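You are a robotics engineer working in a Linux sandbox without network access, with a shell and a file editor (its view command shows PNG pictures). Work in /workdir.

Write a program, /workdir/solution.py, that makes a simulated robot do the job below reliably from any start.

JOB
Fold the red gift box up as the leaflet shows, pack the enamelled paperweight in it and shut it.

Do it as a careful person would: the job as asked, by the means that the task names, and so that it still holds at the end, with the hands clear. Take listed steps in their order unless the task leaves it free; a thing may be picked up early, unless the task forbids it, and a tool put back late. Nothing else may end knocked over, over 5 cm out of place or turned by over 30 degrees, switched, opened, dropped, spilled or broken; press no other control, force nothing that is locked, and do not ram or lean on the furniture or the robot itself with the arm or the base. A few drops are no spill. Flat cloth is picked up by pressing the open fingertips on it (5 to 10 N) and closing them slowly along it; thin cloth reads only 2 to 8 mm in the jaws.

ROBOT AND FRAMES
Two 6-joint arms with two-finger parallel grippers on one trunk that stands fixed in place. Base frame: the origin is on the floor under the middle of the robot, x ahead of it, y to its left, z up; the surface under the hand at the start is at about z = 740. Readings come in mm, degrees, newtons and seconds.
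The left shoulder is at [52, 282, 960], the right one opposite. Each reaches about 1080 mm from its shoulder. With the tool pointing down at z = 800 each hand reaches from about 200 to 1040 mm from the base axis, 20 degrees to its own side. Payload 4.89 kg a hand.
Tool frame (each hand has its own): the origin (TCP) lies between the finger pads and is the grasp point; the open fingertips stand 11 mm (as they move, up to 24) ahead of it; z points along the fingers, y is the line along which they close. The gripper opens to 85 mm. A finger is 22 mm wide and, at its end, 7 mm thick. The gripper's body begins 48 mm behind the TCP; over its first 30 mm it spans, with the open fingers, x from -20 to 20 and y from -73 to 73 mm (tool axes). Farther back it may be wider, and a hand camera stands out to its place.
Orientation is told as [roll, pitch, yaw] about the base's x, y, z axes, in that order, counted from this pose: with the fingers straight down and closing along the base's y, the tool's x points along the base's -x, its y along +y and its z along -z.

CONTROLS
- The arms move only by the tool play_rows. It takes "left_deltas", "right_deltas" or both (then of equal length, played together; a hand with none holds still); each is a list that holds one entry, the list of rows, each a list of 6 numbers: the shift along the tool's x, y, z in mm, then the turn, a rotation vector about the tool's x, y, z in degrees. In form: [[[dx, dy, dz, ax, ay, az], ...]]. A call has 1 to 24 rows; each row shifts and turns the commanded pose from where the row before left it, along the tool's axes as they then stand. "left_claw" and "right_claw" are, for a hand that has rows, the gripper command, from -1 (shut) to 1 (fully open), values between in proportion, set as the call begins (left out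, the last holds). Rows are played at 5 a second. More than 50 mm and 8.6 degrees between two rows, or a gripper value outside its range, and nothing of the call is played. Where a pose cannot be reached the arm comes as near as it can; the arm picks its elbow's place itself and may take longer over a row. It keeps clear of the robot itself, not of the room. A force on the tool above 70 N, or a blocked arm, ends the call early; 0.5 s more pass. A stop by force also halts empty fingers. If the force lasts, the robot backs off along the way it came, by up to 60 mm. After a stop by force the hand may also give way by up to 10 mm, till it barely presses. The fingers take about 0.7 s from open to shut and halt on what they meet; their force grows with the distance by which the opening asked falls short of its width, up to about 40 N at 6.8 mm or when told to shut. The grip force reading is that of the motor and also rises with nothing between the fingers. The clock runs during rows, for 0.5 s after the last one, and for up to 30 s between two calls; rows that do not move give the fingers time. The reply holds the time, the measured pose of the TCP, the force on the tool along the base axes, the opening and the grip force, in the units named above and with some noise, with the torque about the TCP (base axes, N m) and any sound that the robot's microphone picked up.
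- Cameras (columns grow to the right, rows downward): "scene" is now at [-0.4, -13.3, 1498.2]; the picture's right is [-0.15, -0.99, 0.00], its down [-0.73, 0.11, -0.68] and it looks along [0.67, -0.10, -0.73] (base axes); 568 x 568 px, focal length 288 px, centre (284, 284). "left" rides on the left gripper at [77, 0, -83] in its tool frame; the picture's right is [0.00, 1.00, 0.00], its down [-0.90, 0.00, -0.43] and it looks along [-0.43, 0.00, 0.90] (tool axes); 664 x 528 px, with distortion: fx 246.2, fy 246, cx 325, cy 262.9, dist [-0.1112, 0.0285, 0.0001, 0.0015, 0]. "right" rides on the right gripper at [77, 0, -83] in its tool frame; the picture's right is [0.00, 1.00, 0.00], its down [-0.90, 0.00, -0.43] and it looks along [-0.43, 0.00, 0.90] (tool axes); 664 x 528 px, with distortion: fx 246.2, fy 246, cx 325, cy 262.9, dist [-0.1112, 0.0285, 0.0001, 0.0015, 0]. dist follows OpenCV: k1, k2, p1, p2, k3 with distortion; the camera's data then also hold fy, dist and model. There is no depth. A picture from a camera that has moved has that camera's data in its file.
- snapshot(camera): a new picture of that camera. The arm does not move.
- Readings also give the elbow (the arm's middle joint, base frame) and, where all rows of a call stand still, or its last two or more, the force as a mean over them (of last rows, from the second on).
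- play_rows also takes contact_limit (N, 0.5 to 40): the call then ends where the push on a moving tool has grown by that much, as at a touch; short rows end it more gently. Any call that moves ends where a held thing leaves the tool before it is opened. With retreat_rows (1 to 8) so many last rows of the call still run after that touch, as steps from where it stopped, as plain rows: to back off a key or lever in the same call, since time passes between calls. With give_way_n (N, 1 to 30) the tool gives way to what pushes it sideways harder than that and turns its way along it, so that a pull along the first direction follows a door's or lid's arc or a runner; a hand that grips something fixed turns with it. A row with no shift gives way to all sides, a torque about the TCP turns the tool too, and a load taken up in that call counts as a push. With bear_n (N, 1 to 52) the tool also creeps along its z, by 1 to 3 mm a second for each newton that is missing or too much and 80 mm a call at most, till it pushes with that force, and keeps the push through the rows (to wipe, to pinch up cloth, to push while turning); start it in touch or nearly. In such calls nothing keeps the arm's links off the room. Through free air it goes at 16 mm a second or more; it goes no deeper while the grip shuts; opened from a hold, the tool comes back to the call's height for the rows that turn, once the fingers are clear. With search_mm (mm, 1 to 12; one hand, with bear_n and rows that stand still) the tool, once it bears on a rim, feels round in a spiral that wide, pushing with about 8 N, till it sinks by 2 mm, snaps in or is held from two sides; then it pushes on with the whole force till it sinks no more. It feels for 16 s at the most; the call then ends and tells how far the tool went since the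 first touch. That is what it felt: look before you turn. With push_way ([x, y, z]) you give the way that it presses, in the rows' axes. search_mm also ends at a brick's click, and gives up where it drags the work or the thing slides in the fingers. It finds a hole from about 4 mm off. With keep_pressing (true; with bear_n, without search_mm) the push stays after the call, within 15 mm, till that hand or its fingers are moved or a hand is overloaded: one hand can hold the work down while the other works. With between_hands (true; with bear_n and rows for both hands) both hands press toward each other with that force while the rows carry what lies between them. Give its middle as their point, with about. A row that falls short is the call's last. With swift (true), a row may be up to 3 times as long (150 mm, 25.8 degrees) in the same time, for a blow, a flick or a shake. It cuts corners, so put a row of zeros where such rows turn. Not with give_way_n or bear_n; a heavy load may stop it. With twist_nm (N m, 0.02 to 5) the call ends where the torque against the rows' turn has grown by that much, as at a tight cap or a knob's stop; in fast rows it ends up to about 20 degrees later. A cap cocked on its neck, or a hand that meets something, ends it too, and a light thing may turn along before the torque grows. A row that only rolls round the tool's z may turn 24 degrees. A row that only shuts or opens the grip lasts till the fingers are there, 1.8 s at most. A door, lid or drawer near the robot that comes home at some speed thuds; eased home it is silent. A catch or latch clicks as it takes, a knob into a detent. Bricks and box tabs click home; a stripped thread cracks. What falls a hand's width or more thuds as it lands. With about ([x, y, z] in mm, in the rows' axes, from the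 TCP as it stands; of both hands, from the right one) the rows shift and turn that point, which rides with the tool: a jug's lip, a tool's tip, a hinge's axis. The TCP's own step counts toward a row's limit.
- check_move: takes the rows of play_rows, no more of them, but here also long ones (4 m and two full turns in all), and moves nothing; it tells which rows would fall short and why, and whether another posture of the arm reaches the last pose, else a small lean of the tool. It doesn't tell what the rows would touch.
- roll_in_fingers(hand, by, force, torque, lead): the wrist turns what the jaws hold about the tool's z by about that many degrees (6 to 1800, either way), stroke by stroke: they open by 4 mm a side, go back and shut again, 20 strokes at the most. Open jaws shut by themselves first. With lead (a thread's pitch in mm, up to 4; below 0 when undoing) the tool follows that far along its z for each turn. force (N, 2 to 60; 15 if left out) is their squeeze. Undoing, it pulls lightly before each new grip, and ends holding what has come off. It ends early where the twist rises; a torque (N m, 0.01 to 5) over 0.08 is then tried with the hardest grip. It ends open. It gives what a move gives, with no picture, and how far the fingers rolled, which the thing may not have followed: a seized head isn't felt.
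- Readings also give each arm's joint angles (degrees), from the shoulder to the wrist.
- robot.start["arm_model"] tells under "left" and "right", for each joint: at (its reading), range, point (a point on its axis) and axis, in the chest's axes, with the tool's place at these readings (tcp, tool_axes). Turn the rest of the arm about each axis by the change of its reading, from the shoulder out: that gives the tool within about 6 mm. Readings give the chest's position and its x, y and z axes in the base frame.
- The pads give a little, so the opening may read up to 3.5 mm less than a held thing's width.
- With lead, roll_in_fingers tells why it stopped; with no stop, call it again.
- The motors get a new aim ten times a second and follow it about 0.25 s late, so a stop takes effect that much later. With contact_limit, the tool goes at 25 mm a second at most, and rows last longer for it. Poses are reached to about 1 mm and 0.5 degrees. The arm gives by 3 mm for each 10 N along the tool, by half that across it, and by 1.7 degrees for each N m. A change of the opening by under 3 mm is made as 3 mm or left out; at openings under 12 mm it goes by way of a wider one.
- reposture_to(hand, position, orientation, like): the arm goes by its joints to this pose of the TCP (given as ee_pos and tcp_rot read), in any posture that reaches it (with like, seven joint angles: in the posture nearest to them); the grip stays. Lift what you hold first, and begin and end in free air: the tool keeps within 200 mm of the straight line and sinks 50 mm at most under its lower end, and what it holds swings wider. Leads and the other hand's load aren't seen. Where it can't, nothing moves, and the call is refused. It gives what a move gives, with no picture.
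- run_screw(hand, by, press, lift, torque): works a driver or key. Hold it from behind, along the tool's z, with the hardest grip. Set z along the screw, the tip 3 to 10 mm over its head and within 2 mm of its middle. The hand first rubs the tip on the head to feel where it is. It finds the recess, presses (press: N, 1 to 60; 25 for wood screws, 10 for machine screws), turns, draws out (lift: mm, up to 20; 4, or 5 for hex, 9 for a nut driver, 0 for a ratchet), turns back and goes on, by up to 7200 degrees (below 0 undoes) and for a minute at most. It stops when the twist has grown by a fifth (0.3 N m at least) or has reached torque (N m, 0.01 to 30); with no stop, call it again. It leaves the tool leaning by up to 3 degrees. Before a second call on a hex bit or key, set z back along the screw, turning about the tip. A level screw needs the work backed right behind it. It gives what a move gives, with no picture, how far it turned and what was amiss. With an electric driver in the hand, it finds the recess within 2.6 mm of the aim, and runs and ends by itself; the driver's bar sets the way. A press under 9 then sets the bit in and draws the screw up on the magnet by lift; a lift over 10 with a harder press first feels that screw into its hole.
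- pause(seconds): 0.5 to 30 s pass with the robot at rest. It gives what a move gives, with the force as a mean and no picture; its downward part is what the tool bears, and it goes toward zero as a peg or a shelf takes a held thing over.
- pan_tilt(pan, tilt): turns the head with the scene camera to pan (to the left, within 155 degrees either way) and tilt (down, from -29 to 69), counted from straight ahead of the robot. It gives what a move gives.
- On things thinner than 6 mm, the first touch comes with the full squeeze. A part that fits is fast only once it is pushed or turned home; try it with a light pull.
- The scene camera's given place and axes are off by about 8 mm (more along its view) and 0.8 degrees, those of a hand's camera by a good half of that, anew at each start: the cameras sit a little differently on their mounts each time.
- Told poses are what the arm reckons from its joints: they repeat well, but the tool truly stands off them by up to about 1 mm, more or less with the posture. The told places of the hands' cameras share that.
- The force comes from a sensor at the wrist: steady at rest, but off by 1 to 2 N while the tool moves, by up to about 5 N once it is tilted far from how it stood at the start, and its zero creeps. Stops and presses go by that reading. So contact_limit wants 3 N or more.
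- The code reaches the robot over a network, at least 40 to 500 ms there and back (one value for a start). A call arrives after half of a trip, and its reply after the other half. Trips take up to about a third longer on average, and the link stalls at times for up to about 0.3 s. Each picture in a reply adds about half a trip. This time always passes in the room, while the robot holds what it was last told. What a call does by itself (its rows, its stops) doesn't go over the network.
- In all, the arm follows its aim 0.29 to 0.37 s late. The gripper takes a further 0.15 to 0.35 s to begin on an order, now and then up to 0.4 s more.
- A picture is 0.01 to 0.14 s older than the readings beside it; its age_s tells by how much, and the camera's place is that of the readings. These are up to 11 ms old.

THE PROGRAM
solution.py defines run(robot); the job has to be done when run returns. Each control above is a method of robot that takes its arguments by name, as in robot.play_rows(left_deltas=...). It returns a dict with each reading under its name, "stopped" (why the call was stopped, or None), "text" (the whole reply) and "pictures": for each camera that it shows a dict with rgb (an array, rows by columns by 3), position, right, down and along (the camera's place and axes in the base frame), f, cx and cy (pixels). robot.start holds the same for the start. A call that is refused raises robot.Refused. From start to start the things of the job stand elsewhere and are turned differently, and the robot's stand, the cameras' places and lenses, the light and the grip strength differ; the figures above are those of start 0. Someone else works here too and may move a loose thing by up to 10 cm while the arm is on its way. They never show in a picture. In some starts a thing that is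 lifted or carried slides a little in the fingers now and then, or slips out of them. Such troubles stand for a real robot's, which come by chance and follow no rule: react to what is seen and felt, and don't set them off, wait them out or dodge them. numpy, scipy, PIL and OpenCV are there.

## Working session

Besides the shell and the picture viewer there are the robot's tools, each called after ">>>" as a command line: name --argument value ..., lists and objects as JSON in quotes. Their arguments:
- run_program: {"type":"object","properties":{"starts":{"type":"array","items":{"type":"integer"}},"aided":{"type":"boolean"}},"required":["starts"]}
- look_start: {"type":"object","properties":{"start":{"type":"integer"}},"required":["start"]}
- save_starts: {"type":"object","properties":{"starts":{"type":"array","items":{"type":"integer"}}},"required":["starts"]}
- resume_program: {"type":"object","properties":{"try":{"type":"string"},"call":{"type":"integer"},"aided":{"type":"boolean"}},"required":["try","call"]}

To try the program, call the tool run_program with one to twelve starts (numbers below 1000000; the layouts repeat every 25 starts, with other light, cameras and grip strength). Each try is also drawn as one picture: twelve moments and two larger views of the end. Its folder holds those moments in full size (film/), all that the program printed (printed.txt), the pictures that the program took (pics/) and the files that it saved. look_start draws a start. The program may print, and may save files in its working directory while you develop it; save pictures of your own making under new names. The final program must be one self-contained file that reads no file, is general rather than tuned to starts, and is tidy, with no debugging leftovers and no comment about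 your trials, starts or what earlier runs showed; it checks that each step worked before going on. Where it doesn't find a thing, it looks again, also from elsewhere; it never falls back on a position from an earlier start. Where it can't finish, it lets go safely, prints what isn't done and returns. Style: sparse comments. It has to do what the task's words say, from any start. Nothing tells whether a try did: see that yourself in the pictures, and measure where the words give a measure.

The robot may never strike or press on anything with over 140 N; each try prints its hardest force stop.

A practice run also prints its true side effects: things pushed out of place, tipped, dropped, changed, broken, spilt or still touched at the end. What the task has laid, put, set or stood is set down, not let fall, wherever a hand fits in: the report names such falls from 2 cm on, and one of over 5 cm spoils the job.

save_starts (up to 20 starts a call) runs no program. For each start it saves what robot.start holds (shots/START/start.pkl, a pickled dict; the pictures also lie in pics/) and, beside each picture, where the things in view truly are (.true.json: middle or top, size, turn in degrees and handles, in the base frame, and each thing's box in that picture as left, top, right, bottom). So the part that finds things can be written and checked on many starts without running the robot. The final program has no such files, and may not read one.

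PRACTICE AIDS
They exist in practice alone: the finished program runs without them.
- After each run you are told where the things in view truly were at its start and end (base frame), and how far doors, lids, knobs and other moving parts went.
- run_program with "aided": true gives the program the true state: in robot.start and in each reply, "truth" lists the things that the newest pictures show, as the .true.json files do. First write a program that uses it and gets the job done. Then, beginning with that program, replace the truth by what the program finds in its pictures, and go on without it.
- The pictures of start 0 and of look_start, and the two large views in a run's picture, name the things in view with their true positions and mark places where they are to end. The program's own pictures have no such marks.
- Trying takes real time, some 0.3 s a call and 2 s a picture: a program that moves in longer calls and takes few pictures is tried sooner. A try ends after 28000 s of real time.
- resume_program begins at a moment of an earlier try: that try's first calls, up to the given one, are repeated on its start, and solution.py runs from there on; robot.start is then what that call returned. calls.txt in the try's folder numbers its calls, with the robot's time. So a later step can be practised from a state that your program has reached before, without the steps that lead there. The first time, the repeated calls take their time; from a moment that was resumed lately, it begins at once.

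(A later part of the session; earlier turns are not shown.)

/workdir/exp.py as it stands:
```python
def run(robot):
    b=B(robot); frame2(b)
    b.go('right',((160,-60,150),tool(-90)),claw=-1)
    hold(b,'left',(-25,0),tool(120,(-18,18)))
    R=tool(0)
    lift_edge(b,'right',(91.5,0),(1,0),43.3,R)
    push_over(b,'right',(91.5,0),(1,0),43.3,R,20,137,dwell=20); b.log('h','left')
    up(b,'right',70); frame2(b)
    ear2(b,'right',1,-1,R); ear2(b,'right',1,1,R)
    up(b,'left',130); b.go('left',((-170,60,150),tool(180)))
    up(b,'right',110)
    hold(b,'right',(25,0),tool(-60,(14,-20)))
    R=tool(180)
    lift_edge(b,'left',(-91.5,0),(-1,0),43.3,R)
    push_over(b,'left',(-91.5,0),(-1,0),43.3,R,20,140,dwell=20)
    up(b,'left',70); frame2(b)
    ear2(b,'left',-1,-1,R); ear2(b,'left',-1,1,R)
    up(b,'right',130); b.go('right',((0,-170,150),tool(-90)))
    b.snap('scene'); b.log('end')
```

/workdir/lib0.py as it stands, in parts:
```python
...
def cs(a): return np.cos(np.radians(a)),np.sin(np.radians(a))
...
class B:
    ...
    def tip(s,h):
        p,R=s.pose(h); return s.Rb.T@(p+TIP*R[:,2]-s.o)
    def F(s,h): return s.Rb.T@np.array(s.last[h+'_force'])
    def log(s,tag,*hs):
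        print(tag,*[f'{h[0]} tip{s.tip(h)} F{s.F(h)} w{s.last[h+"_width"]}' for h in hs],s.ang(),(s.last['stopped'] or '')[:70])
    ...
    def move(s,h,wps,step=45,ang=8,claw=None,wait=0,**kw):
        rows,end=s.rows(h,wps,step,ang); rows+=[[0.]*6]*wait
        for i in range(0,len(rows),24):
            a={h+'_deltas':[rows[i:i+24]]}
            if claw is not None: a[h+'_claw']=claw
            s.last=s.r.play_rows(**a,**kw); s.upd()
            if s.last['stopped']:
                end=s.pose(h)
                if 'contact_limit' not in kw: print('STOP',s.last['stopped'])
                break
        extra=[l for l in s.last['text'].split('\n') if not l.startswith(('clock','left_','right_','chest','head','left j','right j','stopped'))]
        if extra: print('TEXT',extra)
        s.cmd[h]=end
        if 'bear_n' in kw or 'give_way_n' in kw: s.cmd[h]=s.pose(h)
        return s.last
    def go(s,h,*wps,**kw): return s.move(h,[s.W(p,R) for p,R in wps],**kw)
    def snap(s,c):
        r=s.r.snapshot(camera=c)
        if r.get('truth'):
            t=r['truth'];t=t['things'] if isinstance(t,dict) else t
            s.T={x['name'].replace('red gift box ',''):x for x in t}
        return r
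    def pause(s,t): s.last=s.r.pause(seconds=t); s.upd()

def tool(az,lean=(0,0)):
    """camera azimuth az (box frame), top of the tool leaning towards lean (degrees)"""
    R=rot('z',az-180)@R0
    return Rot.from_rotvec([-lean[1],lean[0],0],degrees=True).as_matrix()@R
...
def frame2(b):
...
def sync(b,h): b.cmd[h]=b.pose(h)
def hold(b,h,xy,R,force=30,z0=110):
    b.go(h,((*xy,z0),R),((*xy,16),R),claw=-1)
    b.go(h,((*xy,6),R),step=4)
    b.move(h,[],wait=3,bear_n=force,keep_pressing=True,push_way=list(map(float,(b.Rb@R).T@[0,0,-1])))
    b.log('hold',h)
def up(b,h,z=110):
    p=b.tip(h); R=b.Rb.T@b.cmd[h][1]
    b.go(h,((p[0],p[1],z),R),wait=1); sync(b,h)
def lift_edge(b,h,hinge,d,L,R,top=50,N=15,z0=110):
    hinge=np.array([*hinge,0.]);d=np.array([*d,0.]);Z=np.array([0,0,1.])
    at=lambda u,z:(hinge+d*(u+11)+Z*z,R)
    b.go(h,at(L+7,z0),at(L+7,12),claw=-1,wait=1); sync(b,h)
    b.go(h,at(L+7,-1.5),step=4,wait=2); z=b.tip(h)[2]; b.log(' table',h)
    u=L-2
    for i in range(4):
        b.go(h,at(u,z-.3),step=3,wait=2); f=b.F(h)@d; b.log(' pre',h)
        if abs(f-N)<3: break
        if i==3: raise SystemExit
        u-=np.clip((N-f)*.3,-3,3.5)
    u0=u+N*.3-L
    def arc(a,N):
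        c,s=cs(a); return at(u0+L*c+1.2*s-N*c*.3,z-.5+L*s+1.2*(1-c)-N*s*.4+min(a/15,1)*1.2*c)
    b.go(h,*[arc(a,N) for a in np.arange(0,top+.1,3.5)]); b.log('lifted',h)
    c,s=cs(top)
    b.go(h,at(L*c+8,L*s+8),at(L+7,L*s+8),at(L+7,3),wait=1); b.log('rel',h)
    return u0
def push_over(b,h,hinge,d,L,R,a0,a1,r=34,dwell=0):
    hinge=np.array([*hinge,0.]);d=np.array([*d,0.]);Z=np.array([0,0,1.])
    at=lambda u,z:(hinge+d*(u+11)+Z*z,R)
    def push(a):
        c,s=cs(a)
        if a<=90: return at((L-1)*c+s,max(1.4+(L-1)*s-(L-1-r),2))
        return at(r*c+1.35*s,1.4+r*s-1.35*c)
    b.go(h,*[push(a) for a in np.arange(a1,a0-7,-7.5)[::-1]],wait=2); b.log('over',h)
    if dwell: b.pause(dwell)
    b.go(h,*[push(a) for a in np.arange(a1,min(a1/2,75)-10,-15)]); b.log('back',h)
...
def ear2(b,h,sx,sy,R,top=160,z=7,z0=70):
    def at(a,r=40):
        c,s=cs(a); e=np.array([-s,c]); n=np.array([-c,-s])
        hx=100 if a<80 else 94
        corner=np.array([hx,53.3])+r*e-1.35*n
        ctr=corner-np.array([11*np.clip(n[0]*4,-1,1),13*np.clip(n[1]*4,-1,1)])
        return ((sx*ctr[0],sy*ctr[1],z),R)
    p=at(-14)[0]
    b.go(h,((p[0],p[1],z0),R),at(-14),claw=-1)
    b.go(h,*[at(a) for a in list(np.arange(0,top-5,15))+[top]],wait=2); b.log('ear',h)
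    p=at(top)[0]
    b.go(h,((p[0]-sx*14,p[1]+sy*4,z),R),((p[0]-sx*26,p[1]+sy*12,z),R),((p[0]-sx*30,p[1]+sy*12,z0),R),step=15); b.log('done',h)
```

```bash
cd /workdir && python3 - <<'E'
s=open('lib0.py').read()
i=s.index('def lift_edge'); j=s.index('def push_over')
s=s[:i]+'''def lift_edge(b,h,hinge,d,L,R,top=50,N=15,z0=110,gap=1.0,back=True):
    hinge=np.array([*hinge,0.]);d=np.array([*d,0.]);Z=np.array([0,0,1.])
    at=lambda u,z:(hinge+d*(u+11)+Z*z,R)
    b.go(h,at(L+6,z0),at(L+6,12),claw=-1,wait=1); sync(b,h)
    b.go(h,at(L+6,-1.5),step=3.5,wait=2); zt=b.tip(h)[2]; b.log(' table',h)
    z=zt+gap+.3; u=L+2
    b.go(h,at(L+6,z),at(u,z),step=3,wait=1); f0=b.F(h)@d; f=0
    for i in range(10):
        z+=np.clip(zt+gap-b.tip(h)[2],-.7,.7)
        u-=np.clip((N-f)*.3,.5,2)
        b.go(h,at(u,z),wait=1); f=b.F(h)@d-f0; print(f'  [{f:.1f} z{b.tip(h)[2]-zt:.1f} fz{b.F(h)[2]:.1f}]',end='')
        if f>N-1.5: break
    else: raise SystemExit
    print(); b.log(' pre',h)
    u0=u+f*.3-L; z-=gap
    def arc(a,N):
        c,s=cs(a); return at(u0+L*c+1.2*s-N*c*.3,z+L*s+1.2*(1-c)-N*s*.4+gap)
    b.go(h,*[arc(a,N) for a in np.arange(3.5,top+.1,3.5)]); b.log('lifted',h)
    c,s=cs(top)
    if back: b.go(h,at(L*c+8,L*s+8),at(L+7,L*s+8),at(L+7,4),wait=1); b.log('rel',h)
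    return u0
'''+s[j:]
s=s.replace("b.go(h,*[at(a) for a in list(np.arange(0,top-5,15))+[top]],wait=2); b.log('ear',h)","b.go(h,*[at(a) for a in list(np.arange(0,top-5,15))+[top]],wait=2); b.log('ear',h); b.pause(5)")
s=s.replace("        extra=[l for l in s.last['text'].split('\\n') if not l.startswith(('clock',","        extra=[l for l in s.last['text'].split('\\n') if not l.startswith(('stops so','clock',")
open('lib0.py','w').write(s)
s=open('exp.py').read()
s=s.replace('137,dwell=20','155,dwell=10').replace('140,dwell=20','160,dwell=10')
open('exp.py','w').write(s)
E
cat lib0.py exp.py > solution.py
```

```text
(no output)
```

>>> run_program --starts '[11]' --aided true

```text
start 11: the program ran to its end; ended at 160 s after 58 calls; force stops 0; side effects: none; picture: runs/017_start11/film.png
truly, at the start (base frame, mm): red gift box middle [495.0, 101.0, 741.0], turned -11.0 degrees; enamelled paperweight middle [499.0, -238.0, 751.0], turned 11.0 degrees; red gift box inside top [496.0, 102.0, 743.0], turned -11.0 degrees; red gift box right back ear middle [621.0, 156.0, 741.0], turned to 0.0 degrees (shut 90.0, open 0.0); red gift box back wall middle [510.0, 178.0, 741.0], turned to -0.0 degrees (shut 90.0, open 0.0); red gift box right lid wing middle [625.0, 233.0, 741.0], turned to 0.0 degrees (shut 90.0, open 0.0); red gift box right side middle [607.0, 80.0, 741.0], turned to 0.0 degrees (shut 90.0, open 0.0); red gift box lid middle [523.0, 249.0, 741.0], turned to -0.0 degrees (shut 90.0, open 0.0); red gift box lid flap middle [536.0, 317.0, 741.0], turned to 0.0 degrees (shut 90.0, open 0.0); red gift box right front ear middle [592.0, 1.0, 741.0], turned to -0.0 degrees (shut 90.0, open 0.0); red gift box front wall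 middle [481.0, 24.0, 741.0], turned to -0.0 degrees (shut 90.0, open 0.0); red gift box left back ear middle [399.0, 198.0, 741.0], turned to 0.0 degrees (shut 90.0, open 0.0); red gift box left lid wing middle [423.0, 271.0, 741.0], turned to 0.0 degrees (shut 90.0, open 0.0); red gift box wall top middle [476.0, -1.0, 741.0], turned to -0.0 degrees (shut 90.0, open 0.0); red gift box left side middle [384.0, 122.0, 741.0], turned to 0.0 degrees (shut 90.0, open 0.0); red gift box inner wall middle [472.0, -25.0, 741.0], turned to -0.0 degrees (shut 90.0, open 0.0)
truly, at the end (base frame, mm): red gift box middle [542.0, 91.0, 741.0], turned -33.0 degrees; enamelled paperweight middle [499.0, -238.0, 751.0], turned 11.0 degrees; red gift box inside top [543.0, 92.0, 743.0], turned -33.0 degrees; red gift box left side middle [466.0, 141.0, 763.0], turned to 91.8 degrees (shut 90.0, open 0.0); red gift box left back ear middle [500.0, 209.0, 763.0], turned to -21.6 degrees (shut 90.0, open 0.0); red gift box left front ear middle [448.0, 72.0, 762.0], turned to 57.7 degrees (shut 90.0, open 0.0); red gift box back wall middle [585.0, 157.0, 742.0], turned to 0.1 degrees (shut 90.0, open 0.0); red gift box front wall middle [499.0, 26.0, 742.0], turned to 0.2 degrees (shut 90.0, open 0.0); red gift box wall top middle [486.0, 5.0, 742.0], turned to 0.5 degrees (shut 90.0, open 0.0); red gift box left lid wing middle [541.0, 276.0, 742.0], turned to 0.0 degrees (shut 90.0, open 0.0); red gift box inner wall middle [472.0, -16.0, 742.0], turned to -0.0 degrees (shut 90.0, open 0.0); red gift box right back ear middle [630.0, 95.0, 766.0], turned to 93.6 degrees (shut 90.0, open 0.0); red gift box right front ear middle [571.0, 10.0, 767.0], turned to 92.2 degrees (shut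 90.0, open 0.0); red gift box lid middle [625.0, 218.0, 742.0], turned to -0.1 degrees (shut 90.0, open 0.0); red gift box right side middle [622.0, 39.0, 763.0], turned to 80.8 degrees (shut 90.0, open 0.0); red gift box lid flap middle [663.0, 275.0, 742.0], turned to -0.0 degrees (shut 90.0, open 0.0)
truly, parts that move: red gift box right back ear turns from 90 (shut) to 0 (open) degrees: 0 at the start, -27.9 to 159.9 on the way, 93.6 at the end; red gift box back wall turns from 90 (shut) to 0 (open) degrees: -0 at the start, -0 to 0.4 on the way, 0.1 at the end; red gift box right lid wing turns from 90 (shut) to 0 (open) degrees: 0 at the start, 0 to 0 on the way, 0 at the end; red gift box right side turns from 90 (shut) to 0 (open) degrees: 0 at the start, 0 to 146.5 on the way, 80.8 at the end; red gift box lid turns from 90 (shut) to 0 (open) degrees: -0 at the start, -0.3 to -0 on the way, -0.1 at the end; red gift box lid flap turns from 90 (shut) to 0 (open) degrees: 0 at the start, 0 to 0 on the way, -0 at the end; red gift box right front ear turns from 90 (shut) to 0 (open) degrees: -0 at the start, -27.9 to 157.8 on the way, 92.2 at the end; red gift box front wall turns from 90 (shut) to 0 (open) degrees: -0 at the start, -0 to 0.5 on the way, 0.2 at the end
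s=1 | [495.0, 101.0, 741.0] -11.0 t0 
lifted r tip[131.6  -0.2  32.5] F[12.2 -0.1  5.8] w0.0 rs=47 | [495.0, 101.0, 741.0] -11.0 t0 
rel r tip[153.2  -0.2   4.1] F[-0.1  0.6 -0.4] w0.0 rs=19 | [495.0, 101.0, 741.0] -11.0 t0 
over r tip[75.8  0.2 22.8] F[ 6.6 -1.2 10.7] w0.0 rs=144 rbe=-19 rfe=-19 | [495.0, 101.0, 741.0] -11.0 t0 
back r tip[111.2  -0.   34.7] F[ 0.2  0.4 -1.3] w0.0 rs=87 rbe=-13 rfe=-13 | [495.0, 101.0, 741.0] -11.0 t0 
h l tip[-24.6  -0.5   6.8] F[-5.5 -1.  31.5] w0.0 rs=87 rbe=-13 rfe=-13 | [495.0, 101.0, 741.0] -11.0 t0 
ear r tip[ 67.5 -28.9   6.9] F[-1.   0.  -0.5] w0.0 rfe=158 rs=82 rbe=-13 | [496.0, 101.0, 741.0] -11.0 t0 
done r tip[ 38.  -41.1  69.2] F[ 0.2 -0.2 -0.7] w0.0 rfe=93 rs=81 rbe=-13 | [496.0, 101.0, 741.0] -11.0 t0 
ear r tip[68.3 29.   6.7] F[-1.3  0.2 -0.2] w0.0 rbe=160 rs=85 rfe=93 | [496.0, 101.0, 741.0] -11.0 t0 
done r tip[38.5 41.6 69.5] F[ 0.7  0.4 -1. ] w0.0 rbe=94 rs=81 rfe=93 | [496.0, 101.0, 741.0] -11.0 t0 
hold r tip[25.1  0.2  7.2] F[-8.5 -5.7 29.8] w0.0 rfe=93 rs=81 rbe=94 | [496.0, 101.0, 741.0] -11.0 t0 
 table l tip[-151.4    0.3   -0.1] F[0.8 2.7 5.7] w0.0 rfe=93 rs=81 rbe=94 | [496.0, 101.0, 741.0] -11.0 t0 
  [-0.1 z0.9 fz0.6]  [2.1 z1.0 fz0.8]  [7.3 z1.0 fz1.5]  [10.5 z1.0 fz2.3]  [11.8 z1.2 fz2.9]  [14.8 z1.0 fz6.3]
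 pre l tip[-142.3   -0.2    0.9] F[-15.3   0.9   6.3] w0.0 rfe=93 rs=81 rbe=94 | [498.0, 101.0, 741.0] -11.0 t0 
lifted l tip[-128.7    0.    31.6] F[-14.3   1.3  10.4] w0.0 ls=46 rfe=93 rs=81 rbe=94 | [499.0, 101.0, 741.0] -11.0 t0 
rel l tip[-152.9   -0.2    3.4] F[-0.3  0.3  0.7] w0.0 ls=18 rfe=93 rs=81 rbe=94 | [499.0, 101.0, 741.0] -11.0 t0 
over l tip[-72.4  -0.5  19.4] F[-9.  -0.5 15.8] w0.0 ls=148 rfe=93 rs=81 rbe=94 lbe=-30 lfe=-30 | [499.0, 101.0, 741.0] -11.0 t0 
back l tip[-117.6   -0.1   32.4] F[ 0.1  0.1 -0.1] w0.0 ls=92 rfe=93 rs=81 rbe=94 lbe=-32 lfe=-32 | [499.0, 101.0, 741.0] -11.0 t0 
ear l tip[-67.8 -29.    7.1] F[ 0.3 -1.1  0.6] w0.0 lfe=101 rfe=93 rs=81 ls=90 rbe=94 lbe=-32 | [504.0, 119.0, 741.0] -24.0 t0 
done l tip[-38.1 -41.6  70.2] F[-0.4 -0.7  0.1] w0.0 rfe=93 rs=81 rbe=94 lfe=58 ls=83 lbe=-32 | [504.0, 119.0, 741.0] -24.0 t0 
ear l tip[-68.3  29.2   6.6] F[-0.4 -0.1  0.1] w0.0 ls=92 lfe=58 lbe=-22 rfe=92 rbe=94 rs=81 wt=1 | [535.0, 91.0, 741.0] -29.0 t0 
done l tip[-38.4  41.2  70.1] F[-0.6 -0.3 -0.1] w0.0 ls=92 lfe=58 rfe=92 lbe=-22 rbe=94 rs=81 | [544.0, 91.0, 741.0] -33.0 t0 
end ls=92 lbe=-22 lfe=58 rbe=94 rfe=92 rs=81 | [542.0, 91.0, 741.0] -33.0 t0
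```

View /workdir/runs/017_start11/film.png

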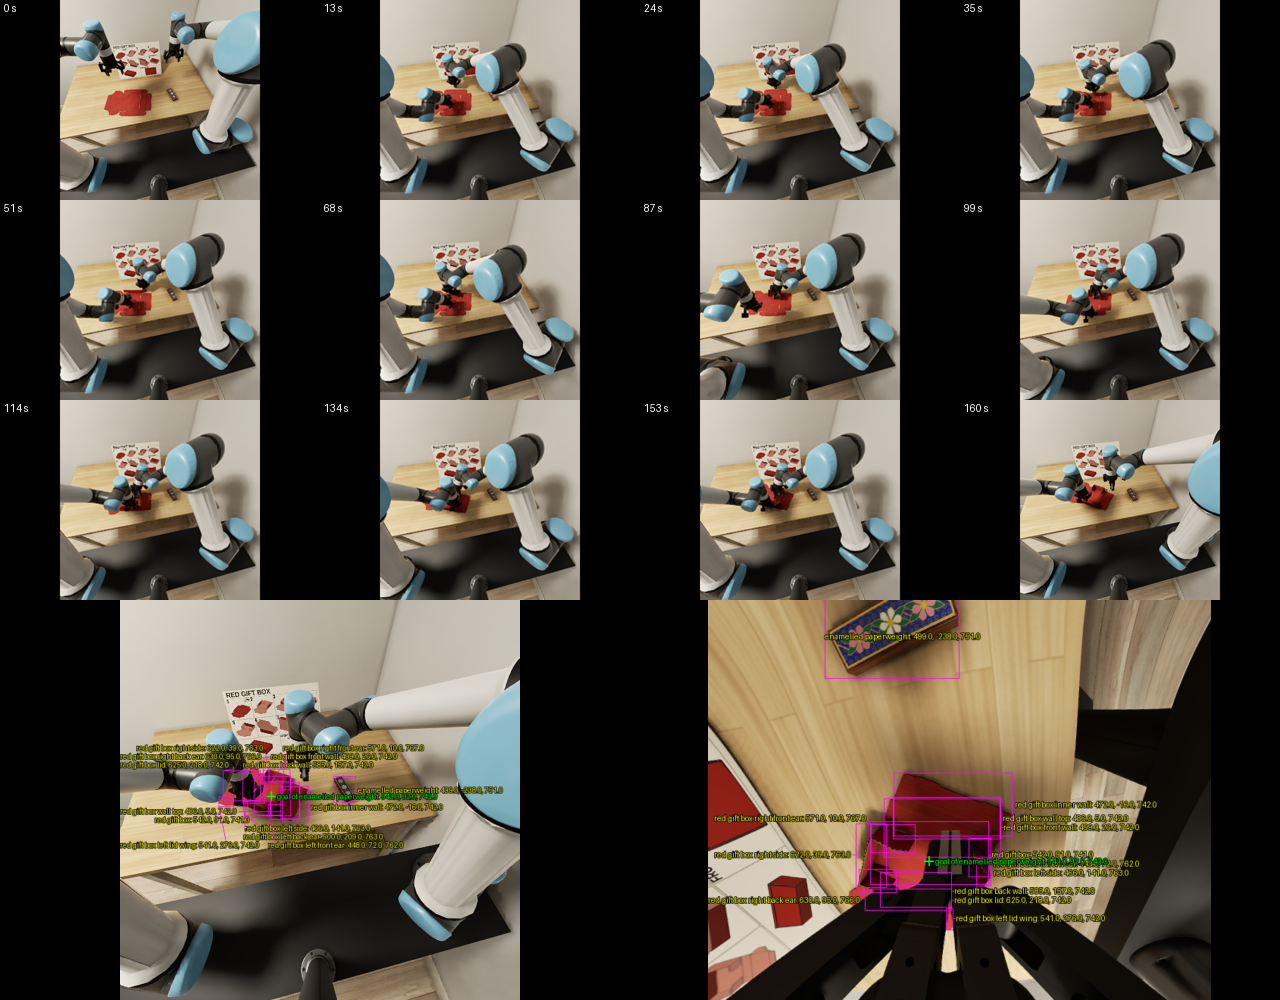

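```bash
cd /workdir && tail -25 runs/017_start11/calls.txt | tr '\n' ';'; ls runs/017_start11 runs/017_start11/film; head -8 runs/017_start11/printed.txt
```

```text
34 93.5 s play_rows;35 95.2 s play_rows;36 96.5 s play_rows;37 97.8 s play_rows;38 99.1 s play_rows;39 100.5 s play_rows;40 101.8 s play_rows;41 103.1 s play_rows;42 106.8 s play_rows;43 108.5 s play_rows;44 113.8 s play_rows;45 124.6 s pause;46 126.9 s play_rows;47 128.2 s play_rows;48 130.1 s play_rows;49 133.8 s play_rows;50 139.5 s pause;51 141.8 s play_rows;52 144.0 s play_rows;53 147.7 s play_rows;54 153.4 s pause;55 155.7 s play_rows;56 157.4 s play_rows;57 159.4 s play_rows;58 159.6 s snapshot;runs/017_start11:
calls.txt
film
film.png
pics
printed.txt
solution.py

runs/017_start11/film:
00_0s.png
01_13s.png
02_24s.png
03_35s.png
04_51s.png
05_68s.png
06_87s.png
07_99s.png
08_114s.png
09_134s.png
10_153s.png
11_160s.png
hold l tip[-24.6  -0.4   6.8] F[-5.4 -0.7 28.3] w0.0  | [495.0, 101.0, 741.0] -11.0 t0 
 table r tip[152.5  -0.1   0.3] F[0.8 0.2 3. ] w0.0  | [496.0, 101.0, 741.0] -11.0 t0 
  [-0.2 z0.8 fz-0.6]  [2.3 z1.4 fz-0.2]  [8.5 z1.6 fz-0.6]  [11.0 z1.5 fz-0.1]  [15.5 z1.5 fz-0.6]
 pre r tip[145.1  -0.1   1.8] F[15.8  1.9 -0.6] w0.0 rs=1 | [495.0, 101.0, 741.0] -11.0 t0 
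lifted r tip[131.6  -0.2  32.5] F[12.2 -0.1  5.8] w0.0 rs=47 | [495.0, 101.0, 741.0] -11.0 t0 
rel r tip[153.2  -0.2   4.1] F[-0.1  0.6 -0.4] w0.0 rs=19 | [495.0, 101.0, 741.0] -11.0 t0 
over r tip[75.8  0.2 22.8] F[ 6.6 -1.2 10.7] w0.0 rs=144 rbe=-19 rfe=-19 | [495.0, 101.0, 741.0] -11.0 t0 
back r tip[111.2  -0.   34.7] F[ 0.2  0.4 -1.3] w0.0 rs=87 rbe=-13 rfe=-13 | [495.0, 101.0, 741.0] -11.0 t0 
```

```bash
cd /workdir && cat > exp.py <<'E'
def run(robot):
    b=B(robot); b.snap('scene'); frame2(b)
    b.log('start','left','right'); print(robot.start['text'][-600:])
    R=tool(180)
    push_over(b,'left',(-91.5,0),(-1,0),43.3,R,20,160,dwell=10); b.log('h','right')
    up(b,'left',70); b.log('h','right'); print(b.last['text'][-300:])
    b.pause(10); b.log('h','right'); b.pause(10); b.log('h','right')
E
cat lib0.py exp.py > solution.py
```

```text
(no output)
```

>>> resume_program --try "017_start11" --call 43 --aided true

```text
start 11: the program ran to its end; ended at 151 s after 7 calls; force stops 0; side effects: gift is still touched; picture: runs/018_start11/film.png
truly, at the start (base frame, mm): red gift box middle [495.0, 101.0, 741.0], turned -11.0 degrees; enamelled paperweight middle [499.0, -238.0, 751.0], turned 11.0 degrees; red gift box inside top [496.0, 102.0, 743.0], turned -11.0 degrees; red gift box right back ear middle [621.0, 156.0, 741.0], turned to 0.0 degrees (shut 90.0, open 0.0); red gift box back wall middle [510.0, 178.0, 741.0], turned to -0.0 degrees (shut 90.0, open 0.0); red gift box right lid wing middle [625.0, 233.0, 741.0], turned to 0.0 degrees (shut 90.0, open 0.0); red gift box right side middle [607.0, 80.0, 741.0], turned to 0.0 degrees (shut 90.0, open 0.0); red gift box lid middle [523.0, 249.0, 741.0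], turned to -0.0 degrees (shut 90.0, open 0.0); red gift box lid flap middle [536.0, 317.0, 741.0], turned to 0.0 degrees (shut 90.0, open 0.0); red gift box right front ear middle [592.0, 1.0, 741.0], turned to -0.0 degrees (shut 90.0, open 0.0); red gift box front wall middle [481.0, 24.0, 741.0], turned to -0.0 degrees (shut 90.0, open 0.0); red gift box left back ear middle [399.0, 198.0, 741.0], turned to 0.0 degrees (shut 90.0, open 0.0); red gift box left lid wing middle [423.0, 271.0, 741.0], turned to 0.0 degrees (shut 90.0, open 0.0); red gift box wall top middle [476.0, -1.0, 741.0], turned to -0.0 degrees (shut 90.0, open 0.0); red gift box left side middle [384.0, 122.0, 741.0], turned to 0.0 degrees (shut 90.0, open 0.0); red gift box inner wall middle [472.0, -25.0, 741.0], turned to -0.0 degrees (shut 90.0, open 0.0)
truly, at the end (base frame, mm): red gift box middle [499.0, 101.0, 741.0], turned -11.0 degrees; enamelled paperweight middle [499.0, -238.0, 751.0], turned 11.0 degrees; red gift box inside top [499.0, 103.0, 743.0], turned -11.0 degrees; red gift box right front ear middle [557.0, 37.0, 767.0], turned to 92.8 degrees (shut 90.0, open 0.0); red gift box right side middle [592.0, 84.0, 763.0], turned to 80.8 degrees (shut 90.0, open 0.0); red gift box right back ear middle [578.0, 139.0, 766.0], turned to 94.0 degrees (shut 90.0, open 0.0); red gift box left side middle [410.0, 117.0, 763.0], turned to 93.0 degrees (shut 90.0, open 0.0); red gift box front wall middle [485.0, 24.0, 742.0], turned to 0.0 degrees (shut 90.0, open 0.0); red gift box back wall middle [513.0, 178.0, 741.0], turned to 0.2 degrees (shut 90.0, open 0.0); red gift box left back ear middle [409.0, 192.0, 764.0], turned to -36.0 degrees (shut 90.0, open 0.0); red gift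 box wall top middle [480.0, -1.0, 742.0], turned to 0.0 degrees (shut 90.0, open 0.0); red gift box left front ear middle [381.0, 46.0, 764.0], turned to -36.0 degrees (shut 90.0, open 0.0); red gift box inner wall middle [476.0, -25.0, 742.0], turned to -0.0 degrees (shut 90.0, open 0.0); red gift box lid middle [527.0, 250.0, 742.0], turned to -0.0 degrees (shut 90.0, open 0.0); red gift box left lid wing middle [426.0, 271.0, 742.0], turned to -0.0 degrees (shut 90.0, open 0.0); red gift box right lid wing middle [628.0, 233.0, 742.0], turned to -0.0 degrees (shut 90.0, open 0.0)
truly, parts that move: red gift box right back ear turns from 90 (shut) to 0 (open) degrees: 0 at the start, -27.9 to 159.9 on the way, 94 at the end; red gift box back wall turns from 90 (shut) to 0 (open) degrees: -0 at the start, -0 to 0.2 on the way, 0.2 at the end; red gift box right lid wing turns from 90 (shut) to 0 (open) degrees: 0 at the start, 0 to 0 on the way, -0 at the end; red gift box right side turns from 90 (shut) to 0 (open) degrees: 0 at the start, 0 to 146.5 on the way, 80.8 at the end; red gift box lid turns from 90 (shut) to 0 (open) degrees: -0 at the start, -0.1 to -0 on the way, -0 at the end; red gift box lid flap turns from 90 (shut) to 0 (open) degrees: 0 at the start, 0 to 0 on the way, -0 at the end; red gift box right front ear turns from 90 (shut) to 0 (open) degrees: -0 at the start, -27.9 to 157.8 on the way, 92.8 at the end; red gift box front wall turns from 90 (shut) to 0 (open) degrees: -0 at the start, -0 to -0 on the way, 0 at the end
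start l tip[-156.    -0.7    3.5] F[-0.3  0.3  0.7] w0.0 r tip[24.5  0.2  7. ] F[-1.1 -2.1 30.1] w0.0 ls=18 rfe=93 rs=81 rbe=94 | [499.0, 101.0, 741.0] -11.0 t0 
[26.2, 16.9, 0.0, 138.7, 155.4, 89.9, 15.3]
left_elbow: [168.0, 358.9, 1367.1]
right_ee_pos: [526.7, 87.2, 768.8]
right_tcp_rot: [1.7, -24.5, 108.5]
right_force: [-1.5, -1.8, 30.1]
right_still pressing with: 30
right_ft_torque: [-0.03, -0.23, -0.1]
right_width: 0.0
right_gripper_force: 21.3
right_joint angles: [27.5, 41.4, 0.0, 97.3, 140.9, 65.5, -80.8]
right_elbow: [305.9, -284.0, 1279.1]
left joints allow a turn about the tool's z of: [190.0, -160.0]
chest position: [-0.5, -0.0, 960.1]
chest axes: [[1.0, 0.0, 0.0005], [0.0, 1.0, 0.0001], [-0.0005, -0.0001, 1.0]]
head pan, tilt: [-11.7, 56.0]
over l tip[-73.5  -0.   19.5] F[-10.8   1.5  15.6] w0.0 ls=150 rfe=93 rs=81 rbe=94 lbe=-37 lfe=-37 | [499.0, 101.0, 741.0] -11.0 t0 
back l tip[-117.6    0.1   32.5] F[ 0.2 -0.1  0.3] w0.0 ls=93 rfe=93 rs=81 rbe=94 lbe=-36 lfe=-36 | [499.0, 101.0, 741.0] -11.0 t0 
h r tip[24.7  0.3  7. ] F[-0.4 -2.2 29.9] w0.0 ls=93 rfe=93 rs=81 rbe=94 lbe=-36 lfe=-36 | [499.0, 101.0, 741.0] -11.0 t0 
h r tip[24.6  0.4  7. ] F[-1.3 -2.3 30.4] w0.0 rfe=93 rs=81 rbe=94 ls=93 lbe=-36 lfe=-36 | [499.0, 101.0, 741.0] -11.0 t0 
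int angles: [27.5, 41.4, 0.0, 97.2, 140.8, 65.5, -80.9]
right_elbow: [305.9, -284.0, 1279.1]
left joints allow a turn about the tool's z of: [180.0, -160.0]
chest position: [-0.6, -0.1, 959.9]
chest axes: [[1.0, 0.0, 0.0005], [0.0, 1.0, 0.0001], [-0.0005, -0.0001, 1.0]]
head pan, tilt: [-11.7, 56.0]
h r tip[24.6  0.4  7. ] F[-1.4 -2.2 30.6] w0.0 rfe=93 rs=81 rbe=94 ls=93 lbe=-36 lfe=-36 | [499.0, 101.0, 741.0] -11.0 t0 
h r tip[24.6  0.5  7. ] F[-1.3 -2.  30.4] w0.0 rfe=93 rs=81 rbe=94 ls=93 lbe=-36 lfe=-36 | [499.0, 101.0, 741.0] -11.0 t0
```

```bash
cd /workdir && python3 - <<'E'
s=open('lib0.py').read()
s=s.replace("def hold(b,h,xy,R,force=30,z0=110):","def hold(b,h,xy,R,force=40,z0=110):")
s=s.replace("    b.go(h,((*xy,z0),R),((*xy,16),R),claw=-1)\n    b.go(h,((*xy,6),R),step=4)\n","    b.go(h,((*xy,z0),R),((*xy,18),R),claw=-1)\n    b.go(h,((*xy,9),R),step=4)\n    way=(b.Rb@R).T@[0,0,-1]+[0,0,1]\n")
s=s.replace("push_way=list(map(float,(b.Rb@R).T@[0,0,-1]))","push_way=list(map(float,way/np.linalg.norm(way)))")
s=s.replace("p=at(-14)[0]","p=at(-48)[0]").replace("at(-14),claw=-1)","at(-48),claw=-1)").replace("np.arange(0,top-5,15)","np.arange(-30,top-5,15)")
s=s.replace("gap=1.0,back=True):","gap=1.0,back=True,off=11,arcL=None):").replace("""    at=lambda u,z:(hinge+d*(u+11)+Z*z,R)
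    b.go(h,at(L+6,z0)""","""    at=lambda u,z:(hinge+d*(u+off)+Z*z,R)
    b.go(h,at(L+6,z0)""")
s+='''
def nudge(b,h,sx,R):
    b.go(h,((sx*118,0,70),R),((sx*118,0,25),R),((sx*102.5,0,25),R),step=20,wait=8); b.log('nudge',h)
    b.go(h,((sx*118,0,25),R),((sx*118,0,70),R),step=20)
'''
open('lib0.py','w').write(s)
E
cat > exp.py <<'E'
def run(robot):
    b=B(robot); b.snap('scene'); frame2(b)
    R=tool(180)
    ear2(b,'left',-1,-1,R); ear2(b,'left',-1,1,R); nudge(b,'left',-1,R); b.log('h','right')
    up(b,'right',130); b.go('right',((0,-170,150),tool(0)))
    up(b,'left',110)
    hold(b,'left',(0,28),tool(90,(0,28))); b.snap('scene'); frame2(b)
    R=tool(0)
    lift_edge(b,'right',(0,-92.5),(0,-1),55,R,top=35,off=7,N=13); b.snap('right'); b.snap('scene')
E
cat lib0.py exp.py > solution.py
```

```text
(no output)
```

>>> resume_program --try "018_start11" --call 48 --aided true

```text
start 11: the program ran to its end; ended at 197 s after 31 calls; force stops 0; side effects: gift is still touched; gift inner is still touched; picture: runs/019_start11/film.png
truly, at the start (base frame, mm): red gift box middle [495.0, 101.0, 741.0], turned -11.0 degrees; enamelled paperweight middle [499.0, -238.0, 751.0], turned 11.0 degrees; red gift box inside top [496.0, 102.0, 743.0], turned -11.0 degrees; red gift box right back ear middle [621.0, 156.0, 741.0], turned to 0.0 degrees (shut 90.0, open 0.0); red gift box back wall middle [510.0, 178.0, 741.0], turned to -0.0 degrees (shut 90.0, open 0.0); red gift box right lid wing middle [625.0, 233.0, 741.0], turned to 0.0 degrees (shut 90.0, open 0.0); red gift box right side middle [607.0, 80.0, 741.0], turned to 0.0 degrees (shut 90.0, open 0.0); red gift box lid middle [523.0, 249.0, 741.0], turned to -0.0 degrees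 (shut 90.0, open 0.0); red gift box lid flap middle [536.0, 317.0, 741.0], turned to 0.0 degrees (shut 90.0, open 0.0); red gift box right front ear middle [592.0, 1.0, 741.0], turned to -0.0 degrees (shut 90.0, open 0.0); red gift box front wall middle [481.0, 24.0, 741.0], turned to -0.0 degrees (shut 90.0, open 0.0); red gift box left back ear middle [399.0, 198.0, 741.0], turned to 0.0 degrees (shut 90.0, open 0.0); red gift box left lid wing middle [423.0, 271.0, 741.0], turned to 0.0 degrees (shut 90.0, open 0.0); red gift box wall top middle [476.0, -1.0, 741.0], turned to -0.0 degrees (shut 90.0, open 0.0); red gift box left side middle [384.0, 122.0, 741.0], turned to 0.0 degrees (shut 90.0, open 0.0); red gift box inner wall middle [472.0, -25.0, 741.0], turned to -0.0 degrees (shut 90.0, open 0.0)
truly, at the end (base frame, mm): red gift box middle [500.0, 100.0, 741.0], turned -11.0 degrees; enamelled paperweight middle [499.0, -238.0, 751.0], turned 11.0 degrees; red gift box inside top [500.0, 101.0, 743.0], turned -11.0 degrees; red gift box inner wall middle [476.0, -26.0, 741.0], turned to -0.0 degrees (shut 90.0, open 0.0); red gift box wall top middle [481.0, -2.0, 741.0], turned to 0.0 degrees (shut 90.0, open 0.0); red gift box back wall middle [515.0, 176.0, 741.0], turned to 0.3 degrees (shut 90.0, open 0.0); red gift box front wall middle [485.0, 23.0, 741.0], turned to -0.1 degrees (shut 90.0, open 0.0); red gift box left back ear middle [444.0, 163.0, 762.0], turned to 94.1 degrees (shut 90.0, open 0.0); red gift box right back ear middle [579.0, 137.0, 766.0], turned to 93.9 degrees (shut 90.0, open 0.0); red gift box left side middle [411.0, 117.0, 763.0], turned to 91.9 degrees (shut 90.0, open 0.0); red gift box right side middle [593.0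, 82.0, 763.0], turned to 80.8 degrees (shut 90.0, open 0.0); red gift box left front ear middle [428.0, 61.0, 762.0], turned to 94.0 degrees (shut 90.0, open 0.0); red gift box right front ear middle [557.0, 36.0, 767.0], turned to 92.7 degrees (shut 90.0, open 0.0); red gift box lid middle [528.0, 248.0, 742.0], turned to 0.1 degrees (shut 90.0, open 0.0); red gift box left lid wing middle [428.0, 270.0, 742.0], turned to -0.0 degrees (shut 90.0, open 0.0); red gift box right lid wing middle [629.0, 231.0, 742.0], turned to -0.0 degrees (shut 90.0, open 0.0)
truly, parts that move: red gift box right back ear turns from 90 (shut) to 0 (open) degrees: 0 at the start, 0 to 94 on the way, 93.9 at the end; red gift box back wall turns from 90 (shut) to 0 (open) degrees: -0 at the start, -0 to 0.3 on the way, 0.3 at the end; red gift box right lid wing turns from 90 (shut) to 0 (open) degrees: 0 at the start, 0 to 0 on the way, -0 at the end; red gift box right side turns from 90 (shut) to 0 (open) degrees: 0 at the start, 0 to 80.8 on the way, 80.8 at the end; red gift box lid turns from 90 (shut) to 0 (open) degrees: -0 at the start, -0 to 0.1 on the way, 0.1 at the end; red gift box lid flap turns from 90 (shut) to 0 (open) degrees: 0 at the start, 0 to 0 on the way, -0 at the end; red gift box right front ear turns from 90 (shut) to 0 (open) degrees: -0 at the start, -0 to 92.8 on the way, 92.7 at the end; red gift box front wall turns from 90 (shut) to 0 (open) degrees: -0 at the start, -0.1 to -0 on the way, -0.1 at the end
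ear l tip[-67.8 -28.6   7.4] F[ 0.5 -0.3  0.1] w0.0 lfe=160 ls=88 rfe=93 rs=81 rbe=94 lbe=-36 | [499.0, 101.0, 741.0] -11.0 t0 
done l tip[-38.2 -41.   70.2] F[-0.2 -0.2  0. ] w0.0 rfe=93 rs=81 rbe=94 lfe=94 ls=86 lbe=-36 | [499.0, 101.0, 741.0] -11.0 t0 
ear l tip[-68.6  29.3   7.2] F[ 0.4 -0.2  0.1] w0.0 lbe=160 ls=88 rfe=93 rs=81 rbe=94 lfe=94 | [499.0, 101.0, 741.0] -11.0 t0 
done l tip[-38.1  41.6  70.5] F[-0.7 -0.1 -0.3] w0.0 rfe=93 rs=81 rbe=94 lbe=94 ls=85 lfe=94 | [499.0, 101.0, 741.0] -11.0 t0 
nudge l tip[-102.8    0.5   24.8] F[-1.   0.1  0.2] w0.0 ls=92 rfe=93 rs=81 lbe=94 lfe=94 rbe=94 | [499.0, 101.0, 741.0] -11.0 t0 
h r tip[24.6  0.6  7. ] F[-0.8 -1.4 29.9] w0.0 rfe=93 rs=81 rbe=94 ls=92 lbe=94 lfe=94 | [499.0, 101.0, 741.0] -11.0 t0 
hold l tip[-0.4 28.   7.4] F[-8.5  6.9 34.6] w0.0 lbe=94 rbe=94 ls=92 rs=81 lfe=94 rfe=93 | [499.0, 101.0, 741.0] -11.0 t0 
 table r tip[  -0.1 -160.8    0.1] F[-0.7 -3.   6. ] w0.0 lbe=94 rbe=94 ls=92 rs=81 lfe=94 rfe=93 | [500.0, 100.0, 741.0] -11.0 t0 
  [0.0 z1.0 fz-0.7]  [2.6 z1.1 fz-0.2]  [2.2 z2.7 fz4.1]  [3.9 z2.6 fz7.1]  [5.0 z2.7 fz9.3]  [4.7 z2.7 fz9.4]  [5.9 z2.9 fz11.2]  [7.1 z2.9 fz14.3]  [6.9 z2.6 fz14.5]  [8.3 z2.7 fz17.3]
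```

```bash
cd /workdir && sed -n '55,70p' runs/019_start11/calls.txt | tr '\n' ';'; python3 - <<'E'
s=open('lib0.py').read()
s=s.replace("""    b.move(h,[],wait=3,bear_n=force,keep_pressing=True,push_way=list(map(float,way/np.linalg.norm(way))))
""","""    way=list(map(float,(b.Rb@R).T@[0,0,-1])); f0=np.array(b.last[h+'_force'])
    b.move(h,[],wait=3,bear_n=force,keep_pressing=True,push_way=way); print(np.array(b.last[h+'_force'])-f0)
    f=(np.array(b.last[h+'_force'])-f0)*[1,1,0]; p,Q=b.cmd[h]
    b.move(h,[(p+f*.25,Q)],wait=3,bear_n=force,keep_pressing=True,push_way=way); print(np.array(b.last[h+'_force'])-f0)
""").replace("    way=(b.Rb@R).T@[0,0,-1]+[0,0,1]\n","")
s+='''
def f1at(y,z,w,lam,az=0):
    c,s=cs(lam); return ((0,y-w/2*c,z-w/2*s-1),tool(az,(0,-lam)))
'''
open('lib0.py','w').write(s)
E
cat > exp.py <<'E'
def run(robot):
    b=B(robot); b.snap('scene'); frame2(b); h='right'
    hold(b,'left',(0,28),tool(90,(0,28))); b.snap('scene'); frame2(b)
    R=tool(-90)
    lift_edge(b,h,(0,-92.5),(0,-1),55,R,top=35,N=13,back=False)
    for y,z in [(-130,38),(-115,50),(-95,65),(-70,76),(-45,76),(-30,68)]:
        b.go(h,((0,y-11,z),R),step=8); b.log('push',h)
    b.go(h,((0,-70,80),R),((0,-120,80),R)); b.log('rel',h)
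    w=42
    b.go(h,f1at(-125,66,w,20),claw=w/42.5-1); b.snap('scene')
    for y,z in [(-95,66),(-75,72),(-52,74),(-36,66),(-22,51),(-17,40),(-17,28)]:
        b.go(h,f1at(y,z,w,20),step=8); b.log(f'roll{y},{z}',h)
    b.snap('right')
E
cat lib0.py exp.py > solution.py
```

```text
55 150.0 s play_rows;56 155.7 s pause;57 158.1 s play_rows;58 162.4 s play_rows;59 164.1 s play_rows;60 165.8 s play_rows;61 168.5 s play_rows;62 169.9 s play_rows;63 174.7 s play_rows;64 176.2 s play_rows;65 177.7 s play_rows;66 178.0 s snapshot;67 180.2 s play_rows;68 182.3 s play_rows;69 184.0 s play_rows;70 185.3 s play_rows;
```

>>> resume_program --try "019_start11" --call 62 --aided true

```text
start 11: the program ran to its end; ended at 224 s after 31 calls; force stops 0; side effects: gift is still touched; picture: runs/020_start11/film.png
truly, at the start (base frame, mm): red gift box middle [495.0, 101.0, 741.0], turned -11.0 degrees; enamelled paperweight middle [499.0, -238.0, 751.0], turned 11.0 degrees; red gift box inside top [496.0, 102.0, 743.0], turned -11.0 degrees; red gift box right back ear middle [621.0, 156.0, 741.0], turned to 0.0 degrees (shut 90.0, open 0.0); red gift box back wall middle [510.0, 178.0, 741.0], turned to -0.0 degrees (shut 90.0, open 0.0); red gift box right lid wing middle [625.0, 233.0, 741.0], turned to 0.0 degrees (shut 90.0, open 0.0); red gift box right side middle [607.0, 80.0, 741.0], turned to 0.0 degrees (shut 90.0, open 0.0); red gift box lid middle [523.0, 249.0, 741.0], turned to -0.0 degrees (shut 90.0, open 0.0); red gift box lid flap middle [536.0, 317.0, 741.0], turned to 0.0 degrees (shut 90.0, open 0.0); red gift box right front ear middle [592.0, 1.0, 741.0], turned to -0.0 degrees (shut 90.0, open 0.0); red gift box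 front wall middle [481.0, 24.0, 741.0], turned to -0.0 degrees (shut 90.0, open 0.0); red gift box left back ear middle [399.0, 198.0, 741.0], turned to 0.0 degrees (shut 90.0, open 0.0); red gift box left lid wing middle [423.0, 271.0, 741.0], turned to 0.0 degrees (shut 90.0, open 0.0); red gift box wall top middle [476.0, -1.0, 741.0], turned to -0.0 degrees (shut 90.0, open 0.0); red gift box left side middle [384.0, 122.0, 741.0], turned to 0.0 degrees (shut 90.0, open 0.0); red gift box inner wall middle [472.0, -25.0, 741.0], turned to -0.0 degrees (shut 90.0, open 0.0)
truly, at the end (base frame, mm): red gift box middle [500.0, 101.0, 741.0], turned -11.0 degrees; enamelled paperweight middle [499.0, -238.0, 751.0], turned 11.0 degrees; red gift box inside top [500.0, 103.0, 743.0], turned -11.0 degrees; red gift box back wall middle [514.0, 178.0, 741.0], turned to 0.3 degrees (shut 90.0, open 0.0); red gift box front wall middle [485.0, 24.0, 742.0], turned to 0.2 degrees (shut 90.0, open 0.0); red gift box left front ear middle [427.0, 63.0, 762.0], turned to 94.0 degrees (shut 90.0, open 0.0); red gift box left back ear middle [444.0, 164.0, 762.0], turned to 94.1 degrees (shut 90.0, open 0.0); red gift box wall top middle [480.0, 0.0, 742.0], turned to 11.7 degrees (shut 90.0, open 0.0); red gift box right front ear middle [557.0, 37.0, 767.0], turned to 92.7 degrees (shut 90.0, open 0.0); red gift box right back ear middle [579.0, 138.0, 766.0], turned to 93.9 degrees (shut 90.0, open 0.0); red gift box inner wall middle [476.0, -24.0, 747.0], turned to -1.5 degrees (shut 90.0, open 0.0); red gift box left side middle [410.0, 118.0, 763.0], turned to 91.9 degrees (shut 90.0, open 0.0); red gift box right side middle [593.0, 83.0, 763.0], turned to 80.8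 degrees (shut 90.0, open 0.0); red gift box lid middle [528.0, 250.0, 742.0], turned to 0.0 degrees (shut 90.0, open 0.0); red gift box left lid wing middle [428.0, 271.0, 742.0], turned to -0.0 degrees (shut 90.0, open 0.0); red gift box right lid wing middle [629.0, 233.0, 742.0], turned to -0.0 degrees (shut 90.0, open 0.0)
truly, parts that move: red gift box right back ear turns from 90 (shut) to 0 (open) degrees: 0 at the start, 0 to 94 on the way, 93.9 at the end; red gift box back wall turns from 90 (shut) to 0 (open) degrees: -0 at the start, -0 to 0.3 on the way, 0.3 at the end; red gift box right lid wing turns from 90 (shut) to 0 (open) degrees: 0 at the start, 0 to 0 on the way, -0 at the end; red gift box right side turns from 90 (shut) to 0 (open) degrees: 0 at the start, 0 to 80.8 on the way, 80.8 at the end; red gift box lid turns from 90 (shut) to 0 (open) degrees: -0 at the start, -0 to 0.1 on the way, 0 at the end; red gift box lid flap turns from 90 (shut) to 0 (open) degrees: 0 at the start, 0 to 0 on the way, -0 at the end; red gift box right front ear turns from 90 (shut) to 0 (open) degrees: -0 at the start, -0 to 92.8 on the way, 92.7 at the end; red gift box front wall turns from 90 (shut) to 0 (open) degrees: -0 at the start, -0.1 to 5.9 on the way, 0.2 at the end
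r tip[   0.3 -164.7    0. ] F[-0.5 -0.6  4.8] w0.0 lbe=94 rbe=94 ls=92 rs=81 lfe=94 rfe=93 | [499.0, 101.0, 741.0] -11.0 t0 
  [0.6 z1.1 fz-0.8]  [3.7 z1.2 fz-0.9]  [8.6 z1.1 fz1.5]  [13.7 z1.1 fz3.7]
 pre r tip[   0.3 -157.6    1.1] F[  0.7 -13.5   3.7] w0.0 lbe=94 rbe=94 ls=92 rs=81 lfe=94 rfe=93 | [499.0, 101.0, 741.0] -11.0 t0 
lifted r tip[   0.2 -150.1   29.5] F[ -0.2 -13.5   3.5] w0.0 iw=14 wt=15 lbe=94 rbe=94 fw=5 ls=92 rs=81 lfe=94 rfe=93 | [499.0, 101.0, 741.0] -11.0 t0 
push r tip[   0.1 -144.7   37.8] F[ 1.3 -9.8  3.3] w0.0 iw=15 lbe=94 wt=24 rbe=94 fw=6 ls=92 rs=81 lfe=94 rfe=93 | [499.0, 101.0, 741.0] -11.0 t0 
push r tip[   0.7 -125.9   49.2] F[ 0.8 -0.  -0.2] w0.0 iw=-2 lbe=94 rbe=94 wt=12 ls=92 rs=81 lfe=94 rfe=93 | [499.0, 101.0, 741.0] -11.0 t0 
push r tip[   0.5 -105.8   64.5] F[ 0.3 -0.1 -0.6] w0.0 lbe=94 rbe=94 iw=-2 wt=12 ls=92 rs=81 rfe=93 lfe=94 | [499.0, 101.0, 741.0] -11.0 t0 
push r tip[  0.2 -80.6  75.8] F[ 0.9 -0.3 -1.1] w0.0 lbe=94 rbe=94 ls=92 wt=12 iw=-2 rs=81 rfe=93 lfe=94 | [499.0, 101.0, 741.0] -11.0 t0 
push r tip[ -0.  -56.5  75.1] F[ 0.9 -0.3 -1.1] w0.0 lbe=94 rbe=94 ls=92 rfe=93 lfe=94 rs=81 wt=12 iw=-2 | [499.0, 101.0, 741.0] -11.0 t0 
push r tip[  0.4 -41.6  67.5] F[ 0.9 -0.2 -0.8] w0.0 lbe=94 rbe=94 rfe=93 lfe=94 ls=92 rs=81 wt=12 iw=-2 | [499.0, 101.0, 741.0] -11.0 t0 
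rel r tip[   0.2 -120.1   79.7] F[ 0.6  0.3 -0.9] w0.0 lbe=94 rbe=94 iw=-2 ls=92 wt=12 rs=81 lfe=94 rfe=93 | [500.0, 101.0, 741.0] -11.0 t0 
roll-95,66 r tip[   1.4 -115.1   57.1] F[-1.5 -0.7 -0.7] w42.3 lbe=94 rbe=94 iw=-2 wt=12 ls=92 rs=81 lfe=94 rfe=93 | [500.0, 101.0, 741.0] -11.0 t0 
roll-75,72 r tip[  0.9 -94.9  62.6] F[-1.8 -0.3 -0.4] w42.3 lbe=94 rbe=94 iw=-2 wt=12 ls=92 rfe=93 rs=81 lfe=94 | [500.0, 101.0, 741.0] -11.0 t0 
roll-52,74 r tip[  1.6 -71.9  64.4] F[-1.6 -0.5 -0.3] w42.3 lbe=94 rbe=94 wt=12 iw=-2 rfe=93 lfe=94 ls=92 rs=81 | [500.0, 101.0, 741.0] -11.0 t0 
roll-36,66 r tip[  1.5 -56.8  57. ] F[-1.7 -0.5  0.4] w42.3 lbe=94 rbe=94 wt=12 rfe=93 lfe=94 iw=-2 ls=92 rs=81 | [500.0, 101.0, 741.0] -11.0 t0 
roll-22,51 r tip[  2.1 -42.   42.1] F[-1.4 -0.8 -0.1] w42.3 lbe=94 rbe=94 rfe=93 lfe=94 wt=12 iw=-2 ls=92 rs=81 | [500.0, 101.0, 741.0] -11.0 t0 
roll-17,40 r tip[  0.2 -37.1  31.8] F[-1.   0.  -0.7] w42.3 lbe=94 lfe=94 rbe=94 rfe=93 wt=12 iw=-2 ls=92 rs=81 | [500.0, 101.0, 741.0] -11.0 t0 
roll-17,28 r tip[  0.6 -36.7  19.2] F[-0.7  0.2 -0.1] w42.3 lfe=94 lbe=94 wt=12 rfe=93 rbe=94 iw=-2 ls=92 rs=81 | [500.0, 101.0, 741.0] -11.0 t0
```

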